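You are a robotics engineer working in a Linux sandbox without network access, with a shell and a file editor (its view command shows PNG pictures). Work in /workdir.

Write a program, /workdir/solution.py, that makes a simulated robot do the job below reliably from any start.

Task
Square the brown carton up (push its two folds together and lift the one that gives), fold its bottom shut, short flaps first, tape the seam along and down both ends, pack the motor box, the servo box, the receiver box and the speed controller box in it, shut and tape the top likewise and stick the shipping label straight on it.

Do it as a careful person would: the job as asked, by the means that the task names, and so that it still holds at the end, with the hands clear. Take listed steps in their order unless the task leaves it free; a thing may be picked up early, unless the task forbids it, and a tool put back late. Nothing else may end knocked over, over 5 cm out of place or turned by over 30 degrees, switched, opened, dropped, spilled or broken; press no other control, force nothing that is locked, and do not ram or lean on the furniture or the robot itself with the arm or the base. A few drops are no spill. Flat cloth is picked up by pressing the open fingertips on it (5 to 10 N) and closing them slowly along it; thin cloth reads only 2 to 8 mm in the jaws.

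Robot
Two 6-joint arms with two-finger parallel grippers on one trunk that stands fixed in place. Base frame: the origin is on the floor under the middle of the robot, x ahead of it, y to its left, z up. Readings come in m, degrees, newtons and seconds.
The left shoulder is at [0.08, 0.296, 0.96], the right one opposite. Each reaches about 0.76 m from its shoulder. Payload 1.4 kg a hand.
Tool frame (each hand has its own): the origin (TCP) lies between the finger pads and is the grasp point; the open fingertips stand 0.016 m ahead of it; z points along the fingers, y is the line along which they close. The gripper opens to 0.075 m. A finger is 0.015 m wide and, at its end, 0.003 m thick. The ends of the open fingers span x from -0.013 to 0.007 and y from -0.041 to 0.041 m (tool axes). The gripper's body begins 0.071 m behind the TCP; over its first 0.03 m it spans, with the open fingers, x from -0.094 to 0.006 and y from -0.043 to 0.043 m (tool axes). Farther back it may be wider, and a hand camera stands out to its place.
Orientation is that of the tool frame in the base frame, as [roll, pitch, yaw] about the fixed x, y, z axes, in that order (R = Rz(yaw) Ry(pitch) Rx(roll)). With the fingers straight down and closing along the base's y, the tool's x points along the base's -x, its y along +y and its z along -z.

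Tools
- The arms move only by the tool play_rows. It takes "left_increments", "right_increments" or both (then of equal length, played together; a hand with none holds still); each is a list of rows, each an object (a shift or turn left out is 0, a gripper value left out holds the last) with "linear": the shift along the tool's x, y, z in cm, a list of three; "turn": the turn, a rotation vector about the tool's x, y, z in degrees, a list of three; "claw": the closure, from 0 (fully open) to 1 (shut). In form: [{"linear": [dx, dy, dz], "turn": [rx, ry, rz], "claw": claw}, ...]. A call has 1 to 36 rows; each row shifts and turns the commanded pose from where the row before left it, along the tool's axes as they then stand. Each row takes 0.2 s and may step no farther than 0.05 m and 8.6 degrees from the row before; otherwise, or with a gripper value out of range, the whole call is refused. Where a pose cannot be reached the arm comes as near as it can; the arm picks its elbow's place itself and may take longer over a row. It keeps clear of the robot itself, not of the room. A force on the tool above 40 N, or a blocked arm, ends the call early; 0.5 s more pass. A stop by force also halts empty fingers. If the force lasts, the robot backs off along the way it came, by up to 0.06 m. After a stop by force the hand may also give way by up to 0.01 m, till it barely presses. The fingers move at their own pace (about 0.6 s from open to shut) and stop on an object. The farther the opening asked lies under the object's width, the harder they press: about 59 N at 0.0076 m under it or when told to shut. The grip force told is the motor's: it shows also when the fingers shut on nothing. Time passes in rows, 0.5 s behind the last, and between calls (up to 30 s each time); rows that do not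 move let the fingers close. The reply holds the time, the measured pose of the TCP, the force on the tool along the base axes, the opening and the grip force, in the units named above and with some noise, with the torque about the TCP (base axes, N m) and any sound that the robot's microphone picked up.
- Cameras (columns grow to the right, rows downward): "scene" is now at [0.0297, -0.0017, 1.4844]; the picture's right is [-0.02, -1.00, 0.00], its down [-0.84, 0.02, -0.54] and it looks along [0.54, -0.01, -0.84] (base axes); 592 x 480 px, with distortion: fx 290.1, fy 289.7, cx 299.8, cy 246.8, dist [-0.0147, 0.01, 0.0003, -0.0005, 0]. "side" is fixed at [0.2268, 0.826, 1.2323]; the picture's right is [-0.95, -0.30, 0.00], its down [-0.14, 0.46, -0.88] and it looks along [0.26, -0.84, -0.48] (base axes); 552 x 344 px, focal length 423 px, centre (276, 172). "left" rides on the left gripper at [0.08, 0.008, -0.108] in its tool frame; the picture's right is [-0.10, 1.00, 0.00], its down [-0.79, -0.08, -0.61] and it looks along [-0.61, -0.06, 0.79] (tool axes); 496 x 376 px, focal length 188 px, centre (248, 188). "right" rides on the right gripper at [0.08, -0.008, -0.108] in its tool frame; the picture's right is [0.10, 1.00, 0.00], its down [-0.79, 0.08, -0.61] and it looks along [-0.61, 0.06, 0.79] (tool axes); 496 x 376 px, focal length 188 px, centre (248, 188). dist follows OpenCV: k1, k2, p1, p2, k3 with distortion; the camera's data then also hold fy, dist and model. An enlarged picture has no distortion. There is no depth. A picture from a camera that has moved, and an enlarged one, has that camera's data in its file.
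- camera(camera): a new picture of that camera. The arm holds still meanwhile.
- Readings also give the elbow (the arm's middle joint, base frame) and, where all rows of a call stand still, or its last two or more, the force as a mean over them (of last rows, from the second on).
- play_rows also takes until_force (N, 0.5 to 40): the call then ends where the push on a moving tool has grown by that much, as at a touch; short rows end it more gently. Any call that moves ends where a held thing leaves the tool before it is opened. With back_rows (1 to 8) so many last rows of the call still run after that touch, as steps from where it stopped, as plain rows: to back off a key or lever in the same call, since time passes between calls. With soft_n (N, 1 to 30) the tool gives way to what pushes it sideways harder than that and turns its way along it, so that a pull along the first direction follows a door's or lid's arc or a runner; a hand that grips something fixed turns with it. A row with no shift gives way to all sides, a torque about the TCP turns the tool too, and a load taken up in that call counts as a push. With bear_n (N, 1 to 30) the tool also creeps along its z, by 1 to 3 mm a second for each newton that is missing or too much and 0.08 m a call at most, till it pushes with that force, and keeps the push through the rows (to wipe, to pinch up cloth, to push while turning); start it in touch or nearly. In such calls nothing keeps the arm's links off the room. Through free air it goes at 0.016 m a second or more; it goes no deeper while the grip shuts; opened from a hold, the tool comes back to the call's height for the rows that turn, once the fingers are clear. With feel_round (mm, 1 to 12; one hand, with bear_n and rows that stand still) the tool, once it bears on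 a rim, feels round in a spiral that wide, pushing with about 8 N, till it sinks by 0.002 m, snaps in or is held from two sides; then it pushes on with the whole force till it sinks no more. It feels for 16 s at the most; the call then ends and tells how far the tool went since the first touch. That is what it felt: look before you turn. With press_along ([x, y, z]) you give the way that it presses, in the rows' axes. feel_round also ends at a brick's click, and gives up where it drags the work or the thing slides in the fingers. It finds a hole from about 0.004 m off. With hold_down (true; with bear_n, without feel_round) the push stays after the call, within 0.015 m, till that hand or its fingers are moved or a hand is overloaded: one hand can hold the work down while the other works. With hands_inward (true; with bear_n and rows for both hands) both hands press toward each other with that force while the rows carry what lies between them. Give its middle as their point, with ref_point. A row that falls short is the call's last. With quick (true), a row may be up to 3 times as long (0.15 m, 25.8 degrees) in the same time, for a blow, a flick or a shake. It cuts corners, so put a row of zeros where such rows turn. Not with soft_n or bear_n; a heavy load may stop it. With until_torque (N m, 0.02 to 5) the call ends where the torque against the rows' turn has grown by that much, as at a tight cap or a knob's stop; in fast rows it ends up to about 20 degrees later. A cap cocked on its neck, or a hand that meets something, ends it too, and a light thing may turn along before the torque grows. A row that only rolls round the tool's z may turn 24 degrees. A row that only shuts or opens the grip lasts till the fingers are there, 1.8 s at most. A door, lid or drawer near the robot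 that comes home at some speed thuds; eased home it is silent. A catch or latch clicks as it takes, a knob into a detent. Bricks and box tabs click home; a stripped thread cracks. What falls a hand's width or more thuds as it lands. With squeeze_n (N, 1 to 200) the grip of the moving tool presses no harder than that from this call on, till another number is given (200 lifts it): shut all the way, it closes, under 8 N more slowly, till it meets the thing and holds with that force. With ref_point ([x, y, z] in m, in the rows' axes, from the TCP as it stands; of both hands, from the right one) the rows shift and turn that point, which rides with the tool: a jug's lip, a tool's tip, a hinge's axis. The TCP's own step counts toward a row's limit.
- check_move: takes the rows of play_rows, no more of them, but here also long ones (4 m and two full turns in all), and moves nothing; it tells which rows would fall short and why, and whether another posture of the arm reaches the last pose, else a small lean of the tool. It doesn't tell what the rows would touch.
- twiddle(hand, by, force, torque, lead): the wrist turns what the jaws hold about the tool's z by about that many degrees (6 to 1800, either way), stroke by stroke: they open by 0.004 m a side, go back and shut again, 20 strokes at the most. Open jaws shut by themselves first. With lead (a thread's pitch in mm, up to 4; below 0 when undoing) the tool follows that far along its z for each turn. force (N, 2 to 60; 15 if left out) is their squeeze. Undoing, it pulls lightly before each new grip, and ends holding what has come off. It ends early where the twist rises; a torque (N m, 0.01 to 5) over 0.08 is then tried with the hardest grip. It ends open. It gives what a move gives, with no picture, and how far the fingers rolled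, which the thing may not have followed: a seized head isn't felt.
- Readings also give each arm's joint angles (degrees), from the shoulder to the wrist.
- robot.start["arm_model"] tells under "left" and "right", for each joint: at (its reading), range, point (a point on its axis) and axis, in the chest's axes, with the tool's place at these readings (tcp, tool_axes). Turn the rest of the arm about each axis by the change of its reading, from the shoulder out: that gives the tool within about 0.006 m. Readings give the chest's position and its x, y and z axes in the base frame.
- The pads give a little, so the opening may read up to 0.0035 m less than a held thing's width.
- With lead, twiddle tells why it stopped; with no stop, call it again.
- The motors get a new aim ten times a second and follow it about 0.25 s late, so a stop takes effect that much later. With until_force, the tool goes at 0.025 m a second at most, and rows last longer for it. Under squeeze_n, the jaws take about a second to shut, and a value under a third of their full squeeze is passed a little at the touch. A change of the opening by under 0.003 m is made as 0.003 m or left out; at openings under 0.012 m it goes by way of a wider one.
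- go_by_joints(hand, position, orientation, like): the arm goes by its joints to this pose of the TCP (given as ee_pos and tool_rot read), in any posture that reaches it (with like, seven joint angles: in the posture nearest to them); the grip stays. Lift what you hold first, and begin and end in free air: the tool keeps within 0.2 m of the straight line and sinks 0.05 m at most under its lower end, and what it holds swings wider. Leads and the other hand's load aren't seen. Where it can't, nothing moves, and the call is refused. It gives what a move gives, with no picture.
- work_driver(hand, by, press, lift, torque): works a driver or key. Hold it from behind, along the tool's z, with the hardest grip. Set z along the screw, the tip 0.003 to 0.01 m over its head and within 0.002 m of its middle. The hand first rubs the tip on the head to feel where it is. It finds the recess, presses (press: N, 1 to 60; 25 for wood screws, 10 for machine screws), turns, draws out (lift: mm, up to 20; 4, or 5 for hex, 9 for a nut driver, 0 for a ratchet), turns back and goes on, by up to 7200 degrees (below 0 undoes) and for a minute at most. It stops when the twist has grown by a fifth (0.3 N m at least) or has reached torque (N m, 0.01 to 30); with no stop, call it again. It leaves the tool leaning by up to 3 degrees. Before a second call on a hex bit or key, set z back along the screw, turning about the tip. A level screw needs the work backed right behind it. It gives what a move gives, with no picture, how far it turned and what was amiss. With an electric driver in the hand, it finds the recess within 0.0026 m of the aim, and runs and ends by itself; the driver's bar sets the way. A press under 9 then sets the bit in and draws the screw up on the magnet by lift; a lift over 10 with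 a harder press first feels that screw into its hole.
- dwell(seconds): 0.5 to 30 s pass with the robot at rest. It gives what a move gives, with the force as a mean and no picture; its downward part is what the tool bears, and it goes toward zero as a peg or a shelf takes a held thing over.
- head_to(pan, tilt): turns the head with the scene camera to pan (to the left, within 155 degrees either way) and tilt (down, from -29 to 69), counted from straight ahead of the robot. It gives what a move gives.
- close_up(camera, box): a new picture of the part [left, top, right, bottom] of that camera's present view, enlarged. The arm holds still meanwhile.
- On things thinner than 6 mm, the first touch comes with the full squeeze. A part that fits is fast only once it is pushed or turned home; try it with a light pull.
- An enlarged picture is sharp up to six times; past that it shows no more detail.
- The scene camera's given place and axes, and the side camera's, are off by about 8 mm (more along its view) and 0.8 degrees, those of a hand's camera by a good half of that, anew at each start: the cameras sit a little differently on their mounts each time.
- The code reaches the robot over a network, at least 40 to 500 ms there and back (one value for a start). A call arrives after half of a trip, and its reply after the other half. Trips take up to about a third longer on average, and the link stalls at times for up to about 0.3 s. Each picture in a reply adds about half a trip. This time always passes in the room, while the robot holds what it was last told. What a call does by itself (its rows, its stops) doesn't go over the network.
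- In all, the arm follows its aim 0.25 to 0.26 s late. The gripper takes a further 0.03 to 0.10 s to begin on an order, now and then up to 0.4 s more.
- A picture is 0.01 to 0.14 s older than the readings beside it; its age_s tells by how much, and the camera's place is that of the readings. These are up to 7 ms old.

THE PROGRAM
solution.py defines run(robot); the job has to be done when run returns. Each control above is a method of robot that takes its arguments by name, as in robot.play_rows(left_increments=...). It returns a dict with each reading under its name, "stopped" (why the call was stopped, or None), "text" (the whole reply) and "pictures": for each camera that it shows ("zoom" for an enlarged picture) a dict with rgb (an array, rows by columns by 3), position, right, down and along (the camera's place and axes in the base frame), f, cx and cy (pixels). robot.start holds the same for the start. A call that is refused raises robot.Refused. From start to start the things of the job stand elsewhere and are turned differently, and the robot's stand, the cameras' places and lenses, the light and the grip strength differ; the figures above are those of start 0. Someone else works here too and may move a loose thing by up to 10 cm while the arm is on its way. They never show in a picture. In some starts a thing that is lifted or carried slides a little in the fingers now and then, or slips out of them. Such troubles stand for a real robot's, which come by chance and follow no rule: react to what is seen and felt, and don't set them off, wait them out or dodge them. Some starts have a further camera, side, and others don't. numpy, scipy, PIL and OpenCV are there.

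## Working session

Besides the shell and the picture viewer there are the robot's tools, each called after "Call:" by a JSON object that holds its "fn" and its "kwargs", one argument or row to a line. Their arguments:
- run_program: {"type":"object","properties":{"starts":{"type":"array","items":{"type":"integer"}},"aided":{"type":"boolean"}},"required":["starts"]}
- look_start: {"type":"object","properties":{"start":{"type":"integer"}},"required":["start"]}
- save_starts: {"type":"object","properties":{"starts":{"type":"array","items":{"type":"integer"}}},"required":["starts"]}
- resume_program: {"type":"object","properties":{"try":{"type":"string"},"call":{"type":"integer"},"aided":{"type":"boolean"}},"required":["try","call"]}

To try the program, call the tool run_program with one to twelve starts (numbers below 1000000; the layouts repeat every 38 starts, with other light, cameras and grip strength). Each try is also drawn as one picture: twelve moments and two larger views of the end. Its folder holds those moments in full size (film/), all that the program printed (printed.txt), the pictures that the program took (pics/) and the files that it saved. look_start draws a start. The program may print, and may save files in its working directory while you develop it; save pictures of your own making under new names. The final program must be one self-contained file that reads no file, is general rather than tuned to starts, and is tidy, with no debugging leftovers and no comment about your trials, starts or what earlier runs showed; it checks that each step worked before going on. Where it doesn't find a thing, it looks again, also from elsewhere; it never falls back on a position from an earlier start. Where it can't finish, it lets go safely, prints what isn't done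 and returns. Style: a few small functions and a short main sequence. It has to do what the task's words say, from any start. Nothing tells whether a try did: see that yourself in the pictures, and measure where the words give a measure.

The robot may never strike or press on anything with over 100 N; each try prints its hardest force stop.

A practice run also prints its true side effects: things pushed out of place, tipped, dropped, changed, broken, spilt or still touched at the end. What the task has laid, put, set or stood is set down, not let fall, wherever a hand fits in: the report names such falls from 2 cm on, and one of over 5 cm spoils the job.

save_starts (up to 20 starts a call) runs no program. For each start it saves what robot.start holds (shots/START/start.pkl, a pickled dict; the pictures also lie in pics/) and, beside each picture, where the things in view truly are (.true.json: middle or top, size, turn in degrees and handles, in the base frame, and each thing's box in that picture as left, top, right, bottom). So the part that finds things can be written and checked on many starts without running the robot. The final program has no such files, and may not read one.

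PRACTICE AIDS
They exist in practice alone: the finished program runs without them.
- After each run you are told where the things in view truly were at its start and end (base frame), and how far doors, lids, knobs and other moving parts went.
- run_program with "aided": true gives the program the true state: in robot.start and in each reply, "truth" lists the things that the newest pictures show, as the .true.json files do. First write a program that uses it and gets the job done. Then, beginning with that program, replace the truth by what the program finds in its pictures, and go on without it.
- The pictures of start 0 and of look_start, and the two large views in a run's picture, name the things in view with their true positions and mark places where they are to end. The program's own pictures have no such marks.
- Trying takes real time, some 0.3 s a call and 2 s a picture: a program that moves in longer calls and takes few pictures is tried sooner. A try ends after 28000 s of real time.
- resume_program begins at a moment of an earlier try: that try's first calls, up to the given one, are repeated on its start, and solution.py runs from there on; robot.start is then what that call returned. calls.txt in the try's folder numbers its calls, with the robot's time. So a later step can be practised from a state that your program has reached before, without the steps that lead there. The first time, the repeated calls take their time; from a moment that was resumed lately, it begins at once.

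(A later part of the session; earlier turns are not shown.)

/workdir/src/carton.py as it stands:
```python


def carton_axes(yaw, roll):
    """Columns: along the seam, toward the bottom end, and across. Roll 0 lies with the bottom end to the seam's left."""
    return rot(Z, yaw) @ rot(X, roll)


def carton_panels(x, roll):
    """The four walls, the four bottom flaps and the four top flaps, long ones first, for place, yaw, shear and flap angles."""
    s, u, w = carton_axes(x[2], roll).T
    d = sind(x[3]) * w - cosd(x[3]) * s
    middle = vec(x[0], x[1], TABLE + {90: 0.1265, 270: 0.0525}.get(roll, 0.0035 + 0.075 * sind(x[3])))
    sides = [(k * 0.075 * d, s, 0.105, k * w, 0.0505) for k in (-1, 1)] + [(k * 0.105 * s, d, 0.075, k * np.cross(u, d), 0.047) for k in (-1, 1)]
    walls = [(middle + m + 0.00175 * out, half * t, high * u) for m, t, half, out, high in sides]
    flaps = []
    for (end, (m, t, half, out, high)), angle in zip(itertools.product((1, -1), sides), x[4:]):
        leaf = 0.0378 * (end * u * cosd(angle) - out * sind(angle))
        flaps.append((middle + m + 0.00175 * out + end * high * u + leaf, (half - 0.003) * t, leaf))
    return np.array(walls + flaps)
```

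```bash
cd /workdir && wc -l src/*.py && cat build.sh && cat src/tape.py
```

```text
   149 src/base.py
    77 src/body.py
   187 src/boxes.py
    19 src/carton.py
    76 src/dev.py
   119 src/dev_old.py
   269 src/fold.py
    92 src/harness.py
   195 src/look.py
   183 src/rig.py
   266 src/see.py
     3 src/steps.py
   288 src/tape.py
    75 src/vision0.py
  1998 total
#!/bin/sh
# build.sh [python line for the harness]
cd /workdir; cat src/base.py src/body.py src/see.py src/carton.py src/rig.py src/look.py src/boxes.py src/fold.py src/tape.py src/steps.py src/harness.py > solution.py; echo "$1" >> solution.py; python3 -m py_compile solution.py; date


# the grip for taping, with the hand's camera toward the roll
TAPING = rot(Y, -10) @ rot(Z, 180)


def gun_grip(gun, grip=TAPING):
    """The hand's pose on the gun's handle, in a grip given as its turn against the gun."""
    roller, axes = gun
    return roller + axes @ vec(-0.21, 0.033, -0.004), axes @ grip @ DOWN


def in_hand(points, grip=TAPING):
    """Points of the gun in the axes of the hand that holds it."""
    p, R = gun_grip((np.zeros(3), LEVEL), grip)
    return (points - p) @ R


def gun_ease(rig, guns, grip):
    return rig.ease("left", [up(gun_grip(gun, grip), height) for gun in guns for height in (0.01, 0.1)], 0.06, ["tape gun", "right", "table"])


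def moving_grip(rig, *guns):
    """The grip with the most room at all these places of the gun."""
    return max([rot(Y, -lean) for lean in range(0, 51, 5)] + [TAPING], key=lambda grip: min(gun_ease(rig, guns, grip), 0.03))


def gun_balls(grip=TAPING):
    return np.column_stack([in_hand(GUN_BALLS[:, :3], grip), GUN_BALLS[:, 3]])


def take_gun(rig, grip):
    park(rig, ["left"])
    gun = find(rig, "tape gun")
    rig.travel("left", up(gun_grip(gun, grip), 0.07), opening=0.06)
    gun = spot_handle(rig.picture("left"), gun)
    if gun is None:
        raise Trouble("the tape gun has been moved")
    rig.home, pose = rig.home or gun, gun_grip(gun, grip)
    pick_up(rig, "left", "tape gun", pose, gun_balls(grip), 0.021)
    rig.weight["left"] = 4.0, in_hand(vec(-0.125, 0.04, 0), grip)
    must(rig, {"left": [up(pose, 0.1)]}, step=0.02)


def put_gun(rig, gun, grip):
    set_down(rig, "left", gun_grip(gun, grip))
    note(rig, "tape gun", gun)


def gun_rests(rig, home):
    """Places for the gun at which the hand can take it either way round, the handiest first."""
    front, _, left = rig.edges
    others = rig.things["feeder"] + rig.things["card"] + [(vec(*rig.station, TABLE), LEVEL, vec(0.3, 0.2, 0.1))]
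    others += [block for name in BOXES for block in rig.things.get(name, ())]
    for spot, turn in itertools.product(table_spots(rig, vec(0.36, 0.42), 0.05), (0, -10, 10)):
        axes = rot(Z, heading(spot - vec(0.06, 0.3, 0)) + 85 + turn)
        gun = spot + 0.029 * Z - axes @ vec(-0.21, 0.033, 0), axes
        hub = gun[0] + axes @ HUB_PLACE
        if hub[0] > front + 0.065 and hub[1] < left - 0.09 and clearance(np.column_stack([gun[0] + GUN_BALLS[:, :3] @ axes.T, GUN_BALLS[:, 3]]), others) > 0.015:
            if gun_ease(rig, [gun], TAPING) > 0.02 and gun_ease(rig, [gun, home], moving_grip(rig, gun, home)) > 0.004:
                yield gun


def move_gun(rig, goal, slack):
    def there():
        park(rig)
        roller, axes = find(rig, "tape gun")
        return np.linalg.norm(roller - goal[0] + (axes - goal[1]) @ HUB_PLACE) < slack and np.linalg.norm(turn_of(axes.T @ goal[1])) < 10

    def act():
        grip = moving_grip(rig, rig.seen["tape gun"], goal)
        take_gun(rig, grip)
        put_gun(rig, goal, grip)
    persist(rig, there, act, "the tape gun does not come to its place")


def ready_gun(rig):
    """Lays the gun across, so that the hand can take it in the turned grip."""
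    park(rig)
    rig.rest = next(gun_rests(rig, find(rig, "tape gun")), None)
    if rig.rest is None:
        raise Trouble("there is no room to turn the tape gun")
    move_gun(rig, rig.rest, 0.03)


def return_gun(rig):
    move_gun(rig, rig.home, 0.03)


def holding(rig, height, force=0.0):
    """The right hand's aim with its open fingers on both long flaps, near the far end."""
    top, s, n = stance(rig, HINGE[rig.roll] + 0.007)
    lean = rot(Z, -122) @ s
    return loaded("right", at(top + 0.058 * s - 0.008 * n + height * Z, frame(-Z * cosd(70) - lean * sind(70), x=lean)), -force * Z)


def hold_flaps(rig):
    rig.travel("right", holding(rig, 0.085), opening=OPEN)
    expect_flaps(rig, 0, 90)
    must(rig, {"right": [holding(rig, 0.055), holding(rig, 0.025, 5), holding(rig, 0, 15)]}, step=0.02)


def roller_at(rig, along, height, tilt, ahead=0.0, down=0.0):
    """The left hand's aim for the gun's roller at a place by the seam, pushing ahead and down."""
    top, s, n = stance(rig, HINGE[rig.roll] + 0.002)
    nose = -Z * cosd(tilt) - s * sind(tilt)
    gun = top + along * s + height * Z, np.column_stack([nose, np.cross(nose, n), -n])
    return loaded("left", gun_grip(gun), ahead * s - down * Z, in_hand(np.zeros(3)))


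def taping_room(rig, place, yaw):
    """The least room that the carton, the arms and the gun would have while taping at a place."""
    trial, fixed, rooms = copy.copy(rig), FIXED + rig.things["feeder"] + rig.things["card"], []
    for trial.roll in HINGE:
        trial.carton = np.r_[place, yaw, 90, np.zeros(8)]
        points = (-0.15, -0.02, -8), (-0.14, -0.04, -8), (-0.118, 0.022, -8), (0.135, -0.008, 60), (0.118, -0.06, 60), (0.16, -0.06, 35)
        left = np.array([joints_for("left", *roller_at(trial, *point)) for point in points])
        right = np.array([joints_for("right", *pose) for pose in (holding(trial, 0), holding(trial, 0.085), long_tip(trial, "right", 0, 0.07, 0.038))])
        balls, (middle, s, n) = arm_balls("left", left, 0.02, gun_balls()), stance(trial, TABLE + 0.05)
        rooms += [clearance(balls, fixed).min(), clearance(balls[:3], [], arm_balls("right", right, OPEN)[0]).min() - 0.015, 2 * leeway(left), 2 * leeway(right),
                  clearance(np.r_[middle, 0.12][None], fixed)]
    return min(rooms)


def choose_station(rig):
    """Settles where the carton stands while it is shut and taped, and the heading of its seam."""
    near = rolling_place(rig)[0]
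    trials = [(vec(x, y), yaw) for x in np.arange(near, max(near, 0.44) + 0.011, 0.01) for y in np.arange(0, 0.11, 0.02) for yaw in range(24, 46, 3)]
    rig.station, rig.seam = max(trials, key=lambda trial: taping_room(rig, *trial))


def roller_place(rig):
    """Where the roller is: along the seam, across it and over it."""
    (p, R), (top, s, n) = rig.pose("left"), stance(rig, HINGE[rig.roll] + 0.002)
    return (p + R @ in_hand(np.zeros(3)) - top) @ np.column_stack([s, n, Z])


def roll_tape(rig, shift, *legs):
    """Leads the roller along legs of way points, shifted along and across the seam, and steers it back onto the seam after each."""
    _, s, n = stance(rig)
    for leg in legs:
        rig.move({"left": [(p + shift[0] * s + shift[1] * n, R) for p, R in [roller_at(rig, *point) for point in leg]]}, step=0.009, turn=5)
        shift[1] -= np.clip(0.7 * roller_place(rig)[1], -0.008, 0.008)


def clamp(rig, back, height, ahead=0.0, down=0.0):
    """The right hand's aim with one finger on the taped seam and the other behind the near end wall."""
    top, s, n = stance(rig, HINGE[rig.roll] + 0.002)
    R = frame(s * sind(30) - Z * cosd(30), x=n)
    point = TIP + 0.039 * np.sign(R[:, 1] @ s) * Y
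    return loaded("right", at(top - (0.0464 + back) * s + height * Z, R, point), ahead * s - down * Z, point)


def start_strip(rig, shift):
    """Rolls the tape up the near end and onto the held flaps. Tells whether it has taken."""
    rig.travel("left", roller_at(rig, -0.15, -0.02, -8))
    rig.heard = ""
    roll_tape(rig, shift, [(-0.14, -0.04, -8)], [(-0.116, -0.04, -8, 6)])
    shift[0] = np.clip(roller_place(rig)[0] + 0.12, -0.01, 0.025)
    roll_tape(rig, shift, [(-0.12, -0.04, -8, 5), (-0.12, -0.002, -8, 5)],
              [(-0.12, 0.012, -8, 4), (-0.114, 0.024, -8, 2), (-0.092, 0.024, -6), (-0.09, 0.012, -6, 0, 2)],
              [(-0.088, 0.012, -6, 0, 8)], [(-0.055, 0.012, -2, 0, 8)])
    return "rip" in rig.heard and "snap" not in rig.heard


def finish_strip(rig, shift):
    """Rolls the tape along the seam and down the far end, where the blade cuts it as the gun is tilted."""
    p, R = rig.pose("right")
    must(rig, {"right": [(p + 0.03 * Z, R), (p + 0.04 * Z + 0.12 * stance(rig)[2], R)]})
    roll_tape(rig, shift, [(-0.005, 0.012, 8, 0, 8)], [(0.055, 0.012, 25, 0, 8)])
    follow_carton(rig, 0.03)
    rig.travel("right", clamp(rig, 0.02, 0.03))
    rig.move({"right": [clamp(rig, 0.01, 0.005), clamp(rig, 0, 0, 0, 10)]}, step=0.01)
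    roll_tape(rig, shift, [(0.075, 0.012, 40, 0, 5), (0.085, 0.012, 55, 0, 2)])
    level = roller_place(rig)[2]
    for along in np.arange(0.1, 0.16, 0.006):
        roll_tape(rig, shift, [(along, level - 0.024, 60)])
        if roller_place(rig)[2] < level - 0.014:
            break
    shift[0] = roller_place(rig)[0] - 0.12
    rig.move({"right": [clamp(rig, 0, 0, 4, 10)]})
    roll_tape(rig, shift, [(0.12, -0.022, 60), (0.12, -0.03, 60, -3)], [(0.12, -0.058, 60, -5)])
    for tilt in (45, 35, 28, 21):
        if "snap" not in rig.heard:
            roll_tape(rig, shift, [(0.12, -0.058, tilt, -5)])
    roll_tape(rig, shift, [(0.13, -0.058, 38), (0.155, -0.058, 38)])
    rig.move({"right": [clamp(rig, 0, 0, 0, 5), clamp(rig, 0.01, 0.03), clamp(rig, 0.03, 0.06)]})


def run_tape(rig):
    fold_long_flaps(rig)
    take_gun(rig, TAPING)
    if follow_carton(rig, 0.11) > 0.012:
        raise Trouble("the carton has been moved")
    hold_flaps(rig)
    shift = np.zeros(2)
    if start_strip(rig, shift):
        finish_strip(rig, shift)
    else:
        rig.move({"left": [roller_at(rig, -0.06, 0.04, -4), roller_at(rig, -0.15, 0.04, -8)]}, step=0.02)
        rig.move({"right": [holding(rig, 0.03), holding(rig, 0.085)]})
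        expect_flaps(rig, 0, 55)
    park(rig, ["right"])
    put_gun(rig, rig.rest, TAPING)


def taped(rig):
    """Whether the seam and the near end below it are of a fuller colour than the card beside them."""
    find_carton(rig)
    top, s, n = stance(rig, HINGE[rig.roll] + 0.002)
    pic = rig.picture("scene", top, 0.2)
    line = np.array([top + along * s for along in np.linspace(-0.095, 0.095, 12)] + [top - 0.109 * s - depth * Z for depth in (0.012, 0.022)])

    def fullness(side):
        u, v = project(pic, line + side * n).astype(int).T
        return colours(pic["rgb"])[1][v, u]
    bare = np.minimum(fullness(-0.055), fullness(0.055))
    return (np.minimum(fullness(-0.005), fullness(0.005)) > bare + 0.12).sum() >= len(line) - 1


def tape_seam(rig):
    persist(rig, lambda: taped(rig), lambda: run_tape(rig), "the tape does not hold", 3)


def turn_upright(rig):
    roll_to(rig, 180, rolling_place(rig) + (0.03, 0))
    roll_to(rig, 270, packing_place(rig))
    move_carton(rig, packing_place(rig), 90)


def packing_place(rig):
    return vec(max(0.38, rig.edges[0] + 0.065), 0.0)


def slot_grip(name):
    """The lean and the offset with which a box is held for its place in the carton."""
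    _, where, along = SLOTS[name]
    return 6 + 150 * (where + along), along, 0


def slot_way(rig, name, shift=0.0):
    """The right hand's poses from over the carton down to a box's place in it."""
    floor, s, n = stance(rig, TABLE + 0.0075)
    (lane, where, _), (lean, along, _), half = SLOTS[name], slot_grip(name), rig.seen[name][2]
    poses = []
    for height, out, extra in ((0.19, 1, 18 - lean), (0.12, 1, (18 - lean) / 4), (0.075, 1, 0), (0.048, 0.15, 0), (0.004, 0, 0)):
        axes = rot(Z, rig.carton[2]) @ rot(X, -9 if lane > 0 else 7 * (1 - out)) @ rot(Y, -extra)
        middle = floor + (half[2] + height) * Z + (lane + out * (0.008 - 0.75 * lane)) * n + (where + shift - out * (where + along - 0.015) * (out == 1 or where > 0)) * s
        poses.append(box_grip((middle, axes, half), lean, along))
    return poses


def in_carton(rig, name):
    """Whether the right hand's camera sees a box of this colour in the carton."""
    floor, s, n = stance(rig, TABLE + 0.02)
    rig.travel("right", slot_way(rig, name)[0])
    pic = rig.picture("right", floor, 0.16)
    inside = covered(pic, project(pic, floor + CUBE * (0.103, 0.073, 0.015) @ np.array([s, n, Z])))
    return (coloured(pic, *BOXES[name][1]) & inside).sum() * pixel_size(pic, floor) ** 2 > 0.0006


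def pack_box(rig, name):
    def grip(block):
        return best_grip(rig, "right", name, block, [slot_grip(name)])
    flap_angles(rig, 2, -90, 30)
    for _ in range(2):
        if not grip(find(rig, name)):
            shift_box(rig, name, [("right", vec(0.36, -0.34), grip)])
            park(rig)
    if not grip(rig.seen[name]):
        raise Trouble("the %s cannot be taken" % name)
    take_box(rig, "right", name, *grip(rig.seen[name]))
    way = slot_way(rig, name)
    rig.travel("right", way[0])
    must(rig, {"right": way[1:-1]}, step=0.015)
    for shift in (0, -0.008, 0.008):
        over, place = slot_way(rig, name, shift)[-2:]
        rig.move({"right": [over]})
        rig.move({"right": [place]}, step=0.01, until_force=14)
        if rig.pose("right")[0][2] < place[0][2] + 0.008:
            break
    release(rig, "right", 0.011)
    rig.move({"right": way[-2::-1]}, step=0.025)


def pack(rig):
    for name in SLOTS:
        persist(rig, lambda: in_carton(rig, name), lambda: pack_box(rig, name), "the %s does not get into the carton" % name)
```

```bash
cd /workdir && cat src/base.py src/rig.py src/steps.py src/harness.py
```

```text
import copy
import functools
import itertools

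import numpy as np
import cv2
from scipy.optimize import least_squares, minimize
from scipy.spatial import cKDTree
from scipy.spatial.distance import cdist
from scipy.spatial.transform import Rotation, Slerp

TABLE = 0.72
HANDS = ("left", "right")
OTHER = {"left": "right", "right": "left"}
SIDE = {"left": 1.0, "right": -1.0}
X, Y, Z = np.eye(3)
DOWN = np.diag([-1.0, 1.0, -1.0])
CUBE = np.array([(i, j, k) for i in (-1, 1) for j in (-1, 1) for k in (-1, 1)], float)
# name: half sizes, and the hue, its spread and the least saturation of the colour
BOXES = {"motor box": ((0.028, 0.026, 0.019), (221, 22, 0.3)),
         "servo box": ((0.0375, 0.0225, 0.015), (358, 13, 0.45)),
         "receiver box": ((0.040, 0.024, 0.012), (280, 35, 0.25)),
         "speed controller box": ((0.045, 0.025, 0.014), (21, 10, 0.64))}
# where each box goes in the carton (across and along), and how far from its middle it is held
SLOTS = {"speed controller box": (-0.031, 0.052, -0.016), "servo box": (0.031, 0.06, -0.017),
         "receiver box": (-0.031, -0.049, 0.027), "motor box": (0.031, -0.021, 0.011)}
LABEL = np.array([0.057, 0.038, 0.0])
FEEDER_TOP = 0.795
# the height of the upper long flaps' hinges, bottom up (roll 90) and upright (270)
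HINGE = {90: 0.897, 270: 0.823}
E0, G0 = 0.02, 0.06
# the tape gun, in axes at its roller: x from the handle to the roller, y toward the roll
HUB_PLACE = np.array([-0.105, 0.061, 0.0])
GUN_BLOCKS = np.array([((-0.105, 0.061, 0), (0.062, 0.062, 0.03)), ((-0.225, 0.033, 0), (0.062, 0.0105, 0.016)), ((-0.02, 0.02, 0), (0.04, 0.045, 0.03))])
GUN_BALLS = np.array([(0, 0, z, 0.014) for z in (-0.015, 0, 0.015)] + [(-0.04, 0.02, 0, 0.029)] + [(x, 0.033, 0, 0.02) for x in (-0.18, -0.22, -0.25, -0.28)]
                     + [(-0.105 + 0.035 * np.cos(t), 0.061 + 0.035 * np.sin(t), 0, 0.029) for t in np.arange(0, 6.2, 0.785)])
OPEN = 0.075
TIP = np.array([0.0005, 0.0, 0.0155])
FINGER = np.array([(x, y, z) for xs, thick, z in (((-0.0048, 0.0058), 0.0021, 0.015), ((-0.0267, 0.006), 0.0066, -0.01))
                   for x in xs for y in (0.0004, 0.0004 + thick)])
STIFFNESS = np.array([350.0, 400, 350, 14, 14, 12])
FLEX = np.array([0, -0.055, -0.008, -0.5, 0, 0])
JOINT_LOW = np.array([-148.0, -88, 22, -88, 2, -118])
JOINT_HIGH = np.array([173.0, 118, 175, 88, 178, 118])
CAMERA_DOUBT = np.array([0.6, 0.6, 0.6, 6, 6, 6])
ARM_DOUBT = np.array([0.7, 0.7, 0.7, 2.5, 2.5, 2.5, 8, 8, 8])
# a usual working posture, and how far the tool then lies from its reading, in millimetres
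USUAL, USUAL_SHIFT = np.array([14.0, 43, 92, 45, 90, 14]), np.array([2.0, 0, -1])
# postures: out of the head camera's way, and those in which the fingertips stand out against the table
AWAY = np.array([-85.0, 0, 95, 80, 90, 0])
SHOWN = [(2, 44, 91, 38, 39, 53), (15, 57, 70, 75, 54, 14), (35, 34, 65, 72, 68, 1), (2, 47, 91, 54, 17, 7),
         (14, -13, 145, -6, 33, -61), (4, 6, 139, -16, 31, 41), (-1, 14, 149, -34, 23, 55), (14, 45, 71, 64, 83, 89),
         (79, 44, 83, 16, 168, -41), (75, 65, 62, 9, 157, -47), (59, 58, 109, -67, 143, -106), (71, 21, 139, -8, 163, -81)]


class Trouble(Exception):
    """A step could not be done."""


def sind(degrees):
    return np.sin(np.radians(degrees))


def cosd(degrees):
    return np.cos(np.radians(degrees))


def vec(*a):
    return np.array(a, float)


def unit(v):
    return np.asarray(v, float) / np.linalg.norm(v)


def rot(axis, degrees):
    return Rotation.from_rotvec(np.multiply.outer(np.radians(degrees), unit(axis))).as_matrix()


def turn_of(R):
    return Rotation.from_matrix(R).as_rotvec(degrees=True)


def heading(v):
    return np.degrees(np.arctan2(v[1], v[0]))


def wrap(a, period=360.0):
    return (a + period / 2) % period - period / 2


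def frame(z, x=None, y=None):
    """Tool orientation with the fingers along z and its x (or y) axis as near as possible to the one given."""
    z = unit(z)
    if x is None:
        x = np.cross(y, z)
    x = unit(x - (x @ z) * z)
    return np.column_stack([x, np.cross(z, x), z])


def leaning(toward, tilt, roll):
    """Tool orientation with the fingers down and the wrist tilted toward a compass direction."""
    return rot(rot(Z, toward) @ Y, tilt) @ rot(Z, roll) @ DOWN


def joints_for(hand, p, R):
    """The six joint angles for a tool pose; the arm is stretched out when it is too far."""
    s = SIDE[hand]
    w = p - 0.1663 * R[:, 2] - 0.044 * R[:, 0] - vec(0.06, 0.3 * s, 0.96)
    pan = np.degrees(np.arctan2(w[1], w[0]))
    local = rot(Z, -pan) @ R
    swing = np.degrees(np.arcsin(np.clip(local[1, 2], -1, 1)))
    pitch = np.arctan2(-local[2, 2], local[0, 2])
    rest = (rot(Y, np.degrees(pitch)) @ rot(Z, swing)).T @ local
    roll = np.degrees(np.arctan2(rest[2, 1], rest[1, 1]))
    r, h = np.hypot(w[0], w[1]) - 0.02 - 0.074 * np.cos(pitch), w[2] + 0.074 * np.sin(pitch)
    upper, fore = 0.264, np.hypot(0.245, 0.06)
    bend = np.arccos(np.clip((r * r + h * h - upper ** 2 - fore ** 2) / (2 * upper * fore), -1, 1))
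    shoulder = np.degrees(np.arctan2(r, h) - np.arctan2(fore * np.sin(bend), upper + fore * np.cos(bend)))
    elbow = np.degrees(bend + np.arctan2(0.06, 0.245))
    return vec(-s * pan, shoulder, elbow, np.degrees(pitch) - shoulder - elbow + 90, 90 + s * swing, -s * roll)


def margin(q):
    """Degrees left to the nearest limit of a joint."""
    return min((q - JOINT_LOW).min(), (JOINT_HIGH - q).min())


def leeway(postures):
    """The reach that the arm has left, a degree to a joint's limit counting as 4 mm."""
    return min(0.004 * margin(postures), 0.516 * (cosd(4) - cosd((postures[:, 2].min() - 13.8) / 2)))


def links(hand, q):
    """Origins and axes of the upper arm, the forearm, the wrist link and the tool, for one or many postures."""
    s, q = SIDE[hand], np.transpose(q)
    plane = rot(Z, -s * q[0])
    upper = plane @ rot(Y, q[1])
    fore = upper @ rot(Y, q[2] - 90)
    link = fore @ rot(Y, q[3])
    R = link @ rot(Z, s * (q[4] - 90)) @ rot(Y, 90) @ rot(Z, -s * q[5])
    elbow = vec(0.06, 0.3 * s, 0.96) + plane @ (0.02 * X) + upper @ (0.264 * Z)
    knuckle = elbow + fore @ vec(0.245, 0, 0.06)
    wrist = knuckle + link @ (0.074 * X)
    return (elbow, upper), (knuckle, fore), (wrist, link), (wrist + R @ vec(0.044, 0, 0.1663), R)


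def pose_at(hand, q):
    return links(hand, q)[-1]


def between(a, b, t):
    return a[0] + (b[0] - a[0]) * t, a[1] @ Rotation.from_rotvec(t * turn_of(a[1].T @ b[1]), degrees=True).as_matrix()


def jacobian(hand, q, point):
    """How a point of the tool (in tool axes) shifts for each joint's turn, in metres a radian."""
    def place(q):
        p, R = pose_at(hand, q)
        return p + R @ point
    return np.column_stack([place(q + 0.01 * d) - place(q) for d in np.eye(6)]) / np.radians(0.01)


def nudged(hand, pose, by):
    """A pose after the joints have turned by so many degrees."""
    q = joints_for(hand, *pose)
    p, R = pose_at(hand, q + by)
    return pose[0] + p - pose_at(hand, q)[0], R


def loaded(hand, pose, force, point=TIP):
    """The aim that leaves the soft arm at this pose while it pushes with this force."""
    if not np.any(force):
        return pose
    return nudged(hand, pose, np.degrees(jacobian(hand, joints_for(hand, *pose), point).T @ force / STIFFNESS))


def at(place, R, point=TIP):
    """The tool pose that brings a point of the tool to a place."""
    return place - R @ point, R


def up(pose, by):
    return pose[0] + by * Z, pose[1]


def sag(hand, q):
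    """How far the links give under their own weight, as degrees in each joint."""
    (elbow, _), (knuckle, _), (wrist, _), (p, R) = links(hand, q + np.vstack([np.zeros(6), 0.01 * np.eye(6)]))
    energy = (5.9 * (p + R @ vec(-0.035, 0, -0.1)) + 4.4 * wrist + 9.8 * knuckle + 11.8 * elbow)[:, 2]
    return FLEX * (energy[1:] - energy[0]) / np.radians(0.01)


def true_pose(hand, q, error):
    """Where the tool is for a posture (with its sag), given the joints' zero errors and the arm's shift in millimetres."""
    p, R = pose_at(hand, q + error[:6])
    return p + error[6:] / 1000, R


def remounted(pic, error, read=(np.zeros(3), LEVEL), true=(np.zeros(3), LEVEL)):
    """A picture whose camera is corrected for the error of its mount (degrees, millimetres) and of the hand that bears it."""
    turn = true[1] @ Rotation.from_rotvec(error[:3], degrees=True).as_matrix() @ read[1].T
    position = true[0] + true[1] @ (read[1].T @ (vec(*pic["position"]) - read[0]) + error[3:] / 1000)
    return dict(pic, position=position, **{key: turn @ pic[key] for key in ("right", "down", "along")})


class Rig:
    """The robot, with its poses and pictures corrected by the calibration, and what it knows of the things round it."""

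    def __init__(self, robot):
        self.robot, self.reply, self.view = robot, robot.start, None
        self.error = {hand: np.zeros(9) for hand in HANDS}
        self.mount = {camera: np.zeros(6) for camera in HANDS + ("scene",)}
        self.sent = {hand: self.read(hand) for hand in HANDS}
        self.seen, self.things, self.load = {}, {"table": [TABLE_BLOCK]}, {hand: () for hand in HANDS}
        self.edges = self.carton = self.roll = self.station = self.seam = self.home = self.rest = None
        self.taken, self.heard = {}, ""
        self.weight = {hand: (0.0, TIP) for hand in HANDS}

    def read(self, hand):
        return vec(*self.reply[hand + "_ee_pos"]), Rotation.from_euler("xyz", self.reply[hand + "_tool_rot"], degrees=True).as_matrix()

    def posture(self, hand, pose):
        q = joints_for(hand, *pose)
        return q + sag(hand, q)

    def joints(self, hand, pose):
        """The joint readings (and the sag) that go with a true pose."""
        return joints_for(hand, pose[0] - self.error[hand][6:] / 1000, pose[1]) - self.error[hand][:6]

    def pose(self, hand):
        return true_pose(hand, self.posture(hand, self.read(hand)), self.error[hand])

    def aim(self, hand):
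        pose = true_pose(hand, self.posture(hand, self.sent[hand]), self.error[hand])
        return loaded(hand, pose, -self.weight[hand][0] * Z, self.weight[hand][1])

    def order(self, hand, pose):
        q = self.joints(hand, loaded(hand, pose, self.weight[hand][0] * Z, self.weight[hand][1]))
        if margin(q) < -5:
            raise Trouble("the %s hand cannot reach %s" % (hand, pose[0].round(2)))
        return pose_at(hand, q - sag(hand, q))

    def tip(self, hand):
        p, R = self.pose(hand)
        return p + R @ TIP

    def force(self, hand):
        return vec(*self.reply[hand + "_contact_force"])

    def gap(self, hand):
        return self.reply[hand + "_finger_gap"]

    def move(self, ways, step=0.035, turn=7.0, claw=None, **options):
        """Leads one or both hands through way points, in step with each other. Tells whether it ran to the end."""
        count = max(len(way) for way in ways.values())
        ways = {hand: [self.sent[hand]] + [self.order(hand, way[min(k, len(way) - 1)]) for k in range(count)] for hand, way in ways.items()}
        poses = {hand: [] for hand in ways}
        for k in range(count):
            rows = int(np.ceil(max([1.0] + [max(np.linalg.norm(w[k + 1][0] - w[k][0]) / step,
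                                                np.linalg.norm(turn_of(w[k][1].T @ w[k + 1][1])) / turn) for w in ways.values()])))
            for hand, w in ways.items():
                poses[hand] += [between(w[k], w[k + 1], (i + 1) / rows) for i in range(rows)]
        for first in range(0, len(poses[hand]), 36):
            call = {}
            for hand in ways:
                call[hand + "_increments"] = rows = []
                for p, R in poses[hand][first:first + 36]:
                    p0, R0 = self.sent[hand]
                    rows.append({"linear": (100 * R0.T @ (p - p0)).tolist(), "turn": turn_of(R0.T @ R).tolist()})
                    if claw is not None:
                        rows[-1]["claw"] = float(claw)
                    self.sent[hand] = p, R
            self.reply = self.robot.play_rows(**call, **options)
            self.heard += "".join(self.reply["text"].partition("heard:")[2].splitlines()[:1])
            if self.reply["stopped"] or "out of reach" in self.reply["text"]:
                self.sent.update({hand: self.read(hand) for hand in (HANDS if self.reply["stopped"] else ways)})
                return False
        return True

    def settle(self, goals):
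        """Makes up for what the joints' friction has left of the way to a pose in free air."""
        return self.move({hand: [nudged(hand, self.aim(hand), self.joints(hand, goal) - self.joints(hand, self.pose(hand)))] for hand, goal in goals.items()})

    def grip(self, hand, opening, **options):
        return self.move({hand: [self.aim(hand)]}, claw=1 - opening / OPEN, **options)

    def balls(self, hand, q=None, gap=None):
        q = self.joints(hand, self.pose(hand)) if q is None else q
        balls = arm_balls(hand, q + self.error[hand][:6], self.gap(hand) if gap is None else gap, self.load[hand])
        return balls + np.r_[self.error[hand][6:] / 1000, 0]

    def room(self, hand, gap=None, but=()):
        """A function that tells how much room the arm has in given postures, with all else as it stands now."""
        other = self.balls(OTHER[hand])[0] + (0, 0, 0, 0.012)
        blocks = FIXED + [block for name, parts in self.things.items() if name not in but for block in parts]
        return lambda q: clearance(self.balls(hand, q, gap), blocks, None if OTHER[hand] in but else other)

    def ease(self, hand, poses, gap=None, but=()):
        """The least room or reach that the arm has left in these poses."""
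        postures = np.array([self.joints(hand, pose) for pose in poses])
        spare = leeway(postures)
        return spare if spare < 0 else min(spare, self.room(hand, gap, but)(postures).min())

    def route(self, hand, goal, gap=None):
        self.order(hand, goal)
        way = find_route(self.joints(hand, self.aim(hand)), self.joints(hand, goal), self.room(hand, max(self.gap(hand), gap or 0)))
        return [true_pose(hand, q, self.error[hand]) for a, b in zip(way, way[1:]) for q in stride(a, b, 6.0)[1:]]

    def travel(self, hand, goal, then=(), opening=None):
        """Takes a hand through free air to a pose, and straight on through further ones."""
        claw = None if opening is None else 1 - opening / OPEN
        way = self.route(hand, goal, opening) + list(then)
        if not self.move({hand: way}, step=0.045, turn=8.0, claw=claw):
            raise Trouble("the %s arm was stopped on its way" % hand)
        if np.linalg.norm(self.pose(hand)[0] - way[-1][0]) > 0.007 and not self.weight[hand][0]:
            self.sent[hand] = self.order(hand, self.pose(hand))
            self.move({hand: way[-1:]})

    def picture(self, camera, place=None, half=None):
        """A new picture, enlarged round a place if one is given, with a mask of what the arms leave to be seen."""
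        if place is None:
            pic = self.robot.camera(camera=camera)["pictures"][camera]
        else:
            box = frame_round(self.view if camera == "scene" else self.picture(camera), place, half)
            pic = self.robot.close_up(camera=camera, box=box.tolist())["pictures"]["zoom"]
        pic = remounted(pic, self.mount[camera], *([] if camera == "scene" else [self.read(camera), self.pose(camera)]))
        pic["shown"] = np.ones(pic["rgb"].shape[:2], np.uint8)
        for ball in np.concatenate([self.balls(hand)[0] for hand in HANDS]):
            if pixel_size(pic, ball[:3]) * pic["f"] > 0.04 + ball[3]:
                cv2.circle(pic["shown"], np.int32(project(pic, ball[:3])[0]).tolist(), int((ball[3] + 0.003) / pixel_size(pic, ball[:3])), 0, -1)
        return pic


STEPS=[calibrate, clear_table, lay_straight, square_up, stand_up, fold_short_flaps, ready_gun, fold_long_flaps, tape_seam, turn_upright, spread_short_flaps, pack, fold_short_flaps, fold_long_flaps, tape_seam, return_gun]


# ---------------- development only ----------------
import pickle, glob, traceback, time, os
np.set_printoptions(precision=4, suppress=True, linewidth=200, legacy='1.25')
class H: calls = 0; album = []; truth = {}; fresh = {}; tag = ''; logs = {}; verbose = False; staged = 0; moves = []
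class Spy:
    def __init__(s, robot): s.robot, s.start, s.Refused = robot, robot.start, robot.Refused
    def __getattr__(s, name):
        def call(**kw):
            H.calls += 1
            r = getattr(s.robot, name)(**kw)
            if r.get('pictures'):
                H.fresh = {t['name']: t for t in r.get('truth') or []}; H.truth.update(H.fresh)
            elif 'clock' in r:
                H.clock = r['clock']
                extra = [l[:130] for l in r['text'].split('\n') if l and not l.startswith(('left_', 'right_', 'chest', 'head', 'clock', 'left joints', 'right joints', 'stops so far', 'hardest press'))]
                if extra: print('   #%d' % H.calls, H.tag, *extra)
            return r
        return call
def say(*a): print('   #%d' % H.calls, *[np.round(x, 4) if isinstance(x, (float, np.ndarray)) else x for x in a])
_picture = Rig.picture
def picture(rig, camera, place=None, half=None):
    pic = _picture(rig, camera, place, half)
    H.album.append(dict(tag=H.tag, call=H.calls, camera=camera, truth=H.fresh, pic=dict(pic, rgb=cv2.imencode('.jpg', pic['rgb'][..., ::-1], [1, 97])[1], shown=cv2.imencode('.png', pic['shown'])[1])))
    return pic
Rig.picture = picture
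def spy_on(name, report):
    f = globals()[name]
    def g(*a, **k):
        r = f(*a, **k); report(r, *a, **k); return r
    globals()[name] = g
def r_note(r, rig, name, found):
    t = H.truth.get({'tape gun': 'red tape gun', 'label': 'shipping label'}.get(name, name))
    p = found[0] - (found[1] @ vec(0.1415, -0.0505, 0) if name == 'tape gun' else 0)
    if H.verbose or t and np.linalg.norm(p - t['centre']) > 0.005 and H.tag != 'calibrate':
        say('note', name, p, t and (1000 * (p - t['centre'])).round(), t and round(wrap(heading(found[1][:, 0]) - t['yaw'] - 90 * (name == 'label'), 180)))
spy_on('note', r_note)
spy_on('adjust', lambda r, rig, s, t: H.logs.update(sightings=[(h, q, dict(p, rgb=None, shown=None), g, u) for h, q, p, g, u in s], touches=t, error=rig.error, mount=rig.mount))
def true_carton(shear):
    T = {n[13:]: t for n, t in H.fresh.items() if n.startswith('brown carton')}
    if '' not in T: return None
    th = ([T[k]['now'] for k in ('left wall', 'right wall') if k in T] + [180 - T[k]['now'] for k in ('back wall',) if k in T] + [np.nan])[0]
    return T[''], th, [T.get('%s %s flap' % (w, e), {}).get('now', np.nan) for e in ('bottom', 'top') for w in ('front', 'back', 'right', 'left')]
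def ints(v): return ' '.join('?' if np.isnan(a) else '%d' % round(a) for a in v)
def r_fit(r, rig, reach, turn, free=(), rolls=None):
    x, roll, share = r; t = true_carton(x[3]); H.album[-1].update(expect=rig.carton.copy(), roll=rig.roll, fit=x, true=t, args=(reach, turn, free, rolls))
    if not H.verbose and H.tag in ('lay_straight',) and share > 0.08: return
    if reach == 0.11 and share > 0.05 and np.linalg.norm(x[:2] - rig.carton[:2]) < 0.008 and not H.verbose: return
    err = t and carton_panels(x, roll)[0, 0] - t[0]['centre']
    say('carton' if reach != 0.11 else 'stays?', 'r%d' % roll, ints(x[:4] * (1000, 1000, 1, 1)), '|', ints(x[[k for k, _ in free if k > 3]]), 's%.2f' % share,
        *(['err', ints(np.r_[1000 * err, wrap(x[2] - t[0]['yaw'], 180), x[3] - t[1]])] + (['flaps', ints(t[2])] if np.isfinite(t[2]).any() else []) if t else []))
_move = Rig.move
def move(rig, ways, **k):
    if H.staged and len(ways) == 2 and H.calls < globals().get('UNTIL', 9999) or H.staged == 2:
        for i in range(max(map(len, ways.values()))):
            ok = _move(rig, {h: [w[min(i, len(w) - 1)]] for h, w in ways.items()}, **k)
            say(i, *[x for h in ways for x in (h[0], ints(1000 * rig.tip(h) - (0, 0, 720)), 'F', ints(rig.force(h)))])
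            if not ok: break
    else: ok = _move(rig, ways, **k)
    H.moves.append((H.calls, H.tag, {h: (ways[h][-1], rig.pose(h), rig.force(h), rig.gap(h)) for h in ways}))
    return ok
Rig.move = move
spy_on('fit_carton', r_fit)
def snapshot(rig, k):
    pickle.dump(dict(step=k, calls=H.calls, rig={a: b for a, b in rig.__dict__.items() if a not in ('robot', 'reply', 'view')}, view=dict(rig.view, rgb=np.zeros(rig.view['rgb'].shape, bool)), truth=H.truth), open('snap%02d.pkl' % k, 'wb'))
def run(robot):
    spy = Spy(robot); first = 0
    if 'RESUME' in globals() and robot.start.get('clock', 9) > 5:
        if 'left_ee_pos' not in robot.start: robot.start.update(spy.dwell(seconds=0.5))
        snap = pickle.load(open(glob.glob('/workdir/runs/%03d_start%d/snap%02d.pkl' % RESUME)[0], 'rb'))
        rig = Rig(spy); rig.__dict__.update(snap['rig']); rig.view = snap['view']; first = snap['step']; H.calls += snap['calls']; H.truth = snap['truth']
        if rig.station is None and first > 1: choose_station(rig)
    else: rig = Rig(spy)
    try:
        for k, step in list(enumerate(STEPS))[first:globals().get('LAST', 99)]:
            H.tag = step.__name__; t0 = time.process_time(); step(rig); snapshot(rig, k + 1)
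            print('== %d %s done: call %d, clock %d, cpu %d' % (k + 1, H.tag, H.calls, H.clock, time.process_time() - t0))
    except Exception:
        print('FAILED in', H.tag, 'call', H.calls, ' | '.join(l.strip() for l in traceback.format_exc().split('\n')[-12:] if 'line' in l or 'Trouble' in l or 'Error' in l or 'Refused' in l).replace('File "/workdir/solution.py", ', ''))
    pickle.dump((H.album, dict(H.logs, moves=H.moves)), open('album.pkl', 'wb'))
def r_handle(r, pic, gun):
    t = H.truth.get('red tape gun'); G = t and rot(Z, t['yaw'])
    say('handle', r and ints(1000 * (r[0] - gun[0] + (r[1] - gun[1]) @ GUN_BLOCKS[1][0])), r and t and ('err', ints(1000 * (r[0] + r[1] @ GUN_BLOCKS[1][0] - t['centre'] - G @ (GUN_BLOCKS[1][0] + (0.1415, -0.0505, 0))) @ G), round(wrap(heading(r[1][:, 0]) - t['yaw']), 1)))
spy_on('spot_handle', r_handle)
def r_roll(r, rig, shift, *legs):
    if H.verbose or globals().get('ROLLS'):
        (p, R), (top, s, n) = rig.pose('left'), stance(rig, HINGE[rig.roll] + 0.002); q = p + R @ in_hand(np.zeros(3)) - top; G = R @ gun_grip((np.zeros(3), LEVEL))[1].T
        say('roller', legs[-1][-1], 'at', ints(1000 * vec(q @ s, q @ n, q[2])), 'al', round(np.degrees(np.arctan2(-G[:, 0] @ s, -G[2, 0]))), 'shift', ints(1000 * shift), 'gap', round(1000 * rig.gap('left')))
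_roll = roll_tape
def roll_tape(rig, shift, *legs):
    for leg in legs: _roll(rig, shift, leg); r_roll(None, rig, shift, leg)
```

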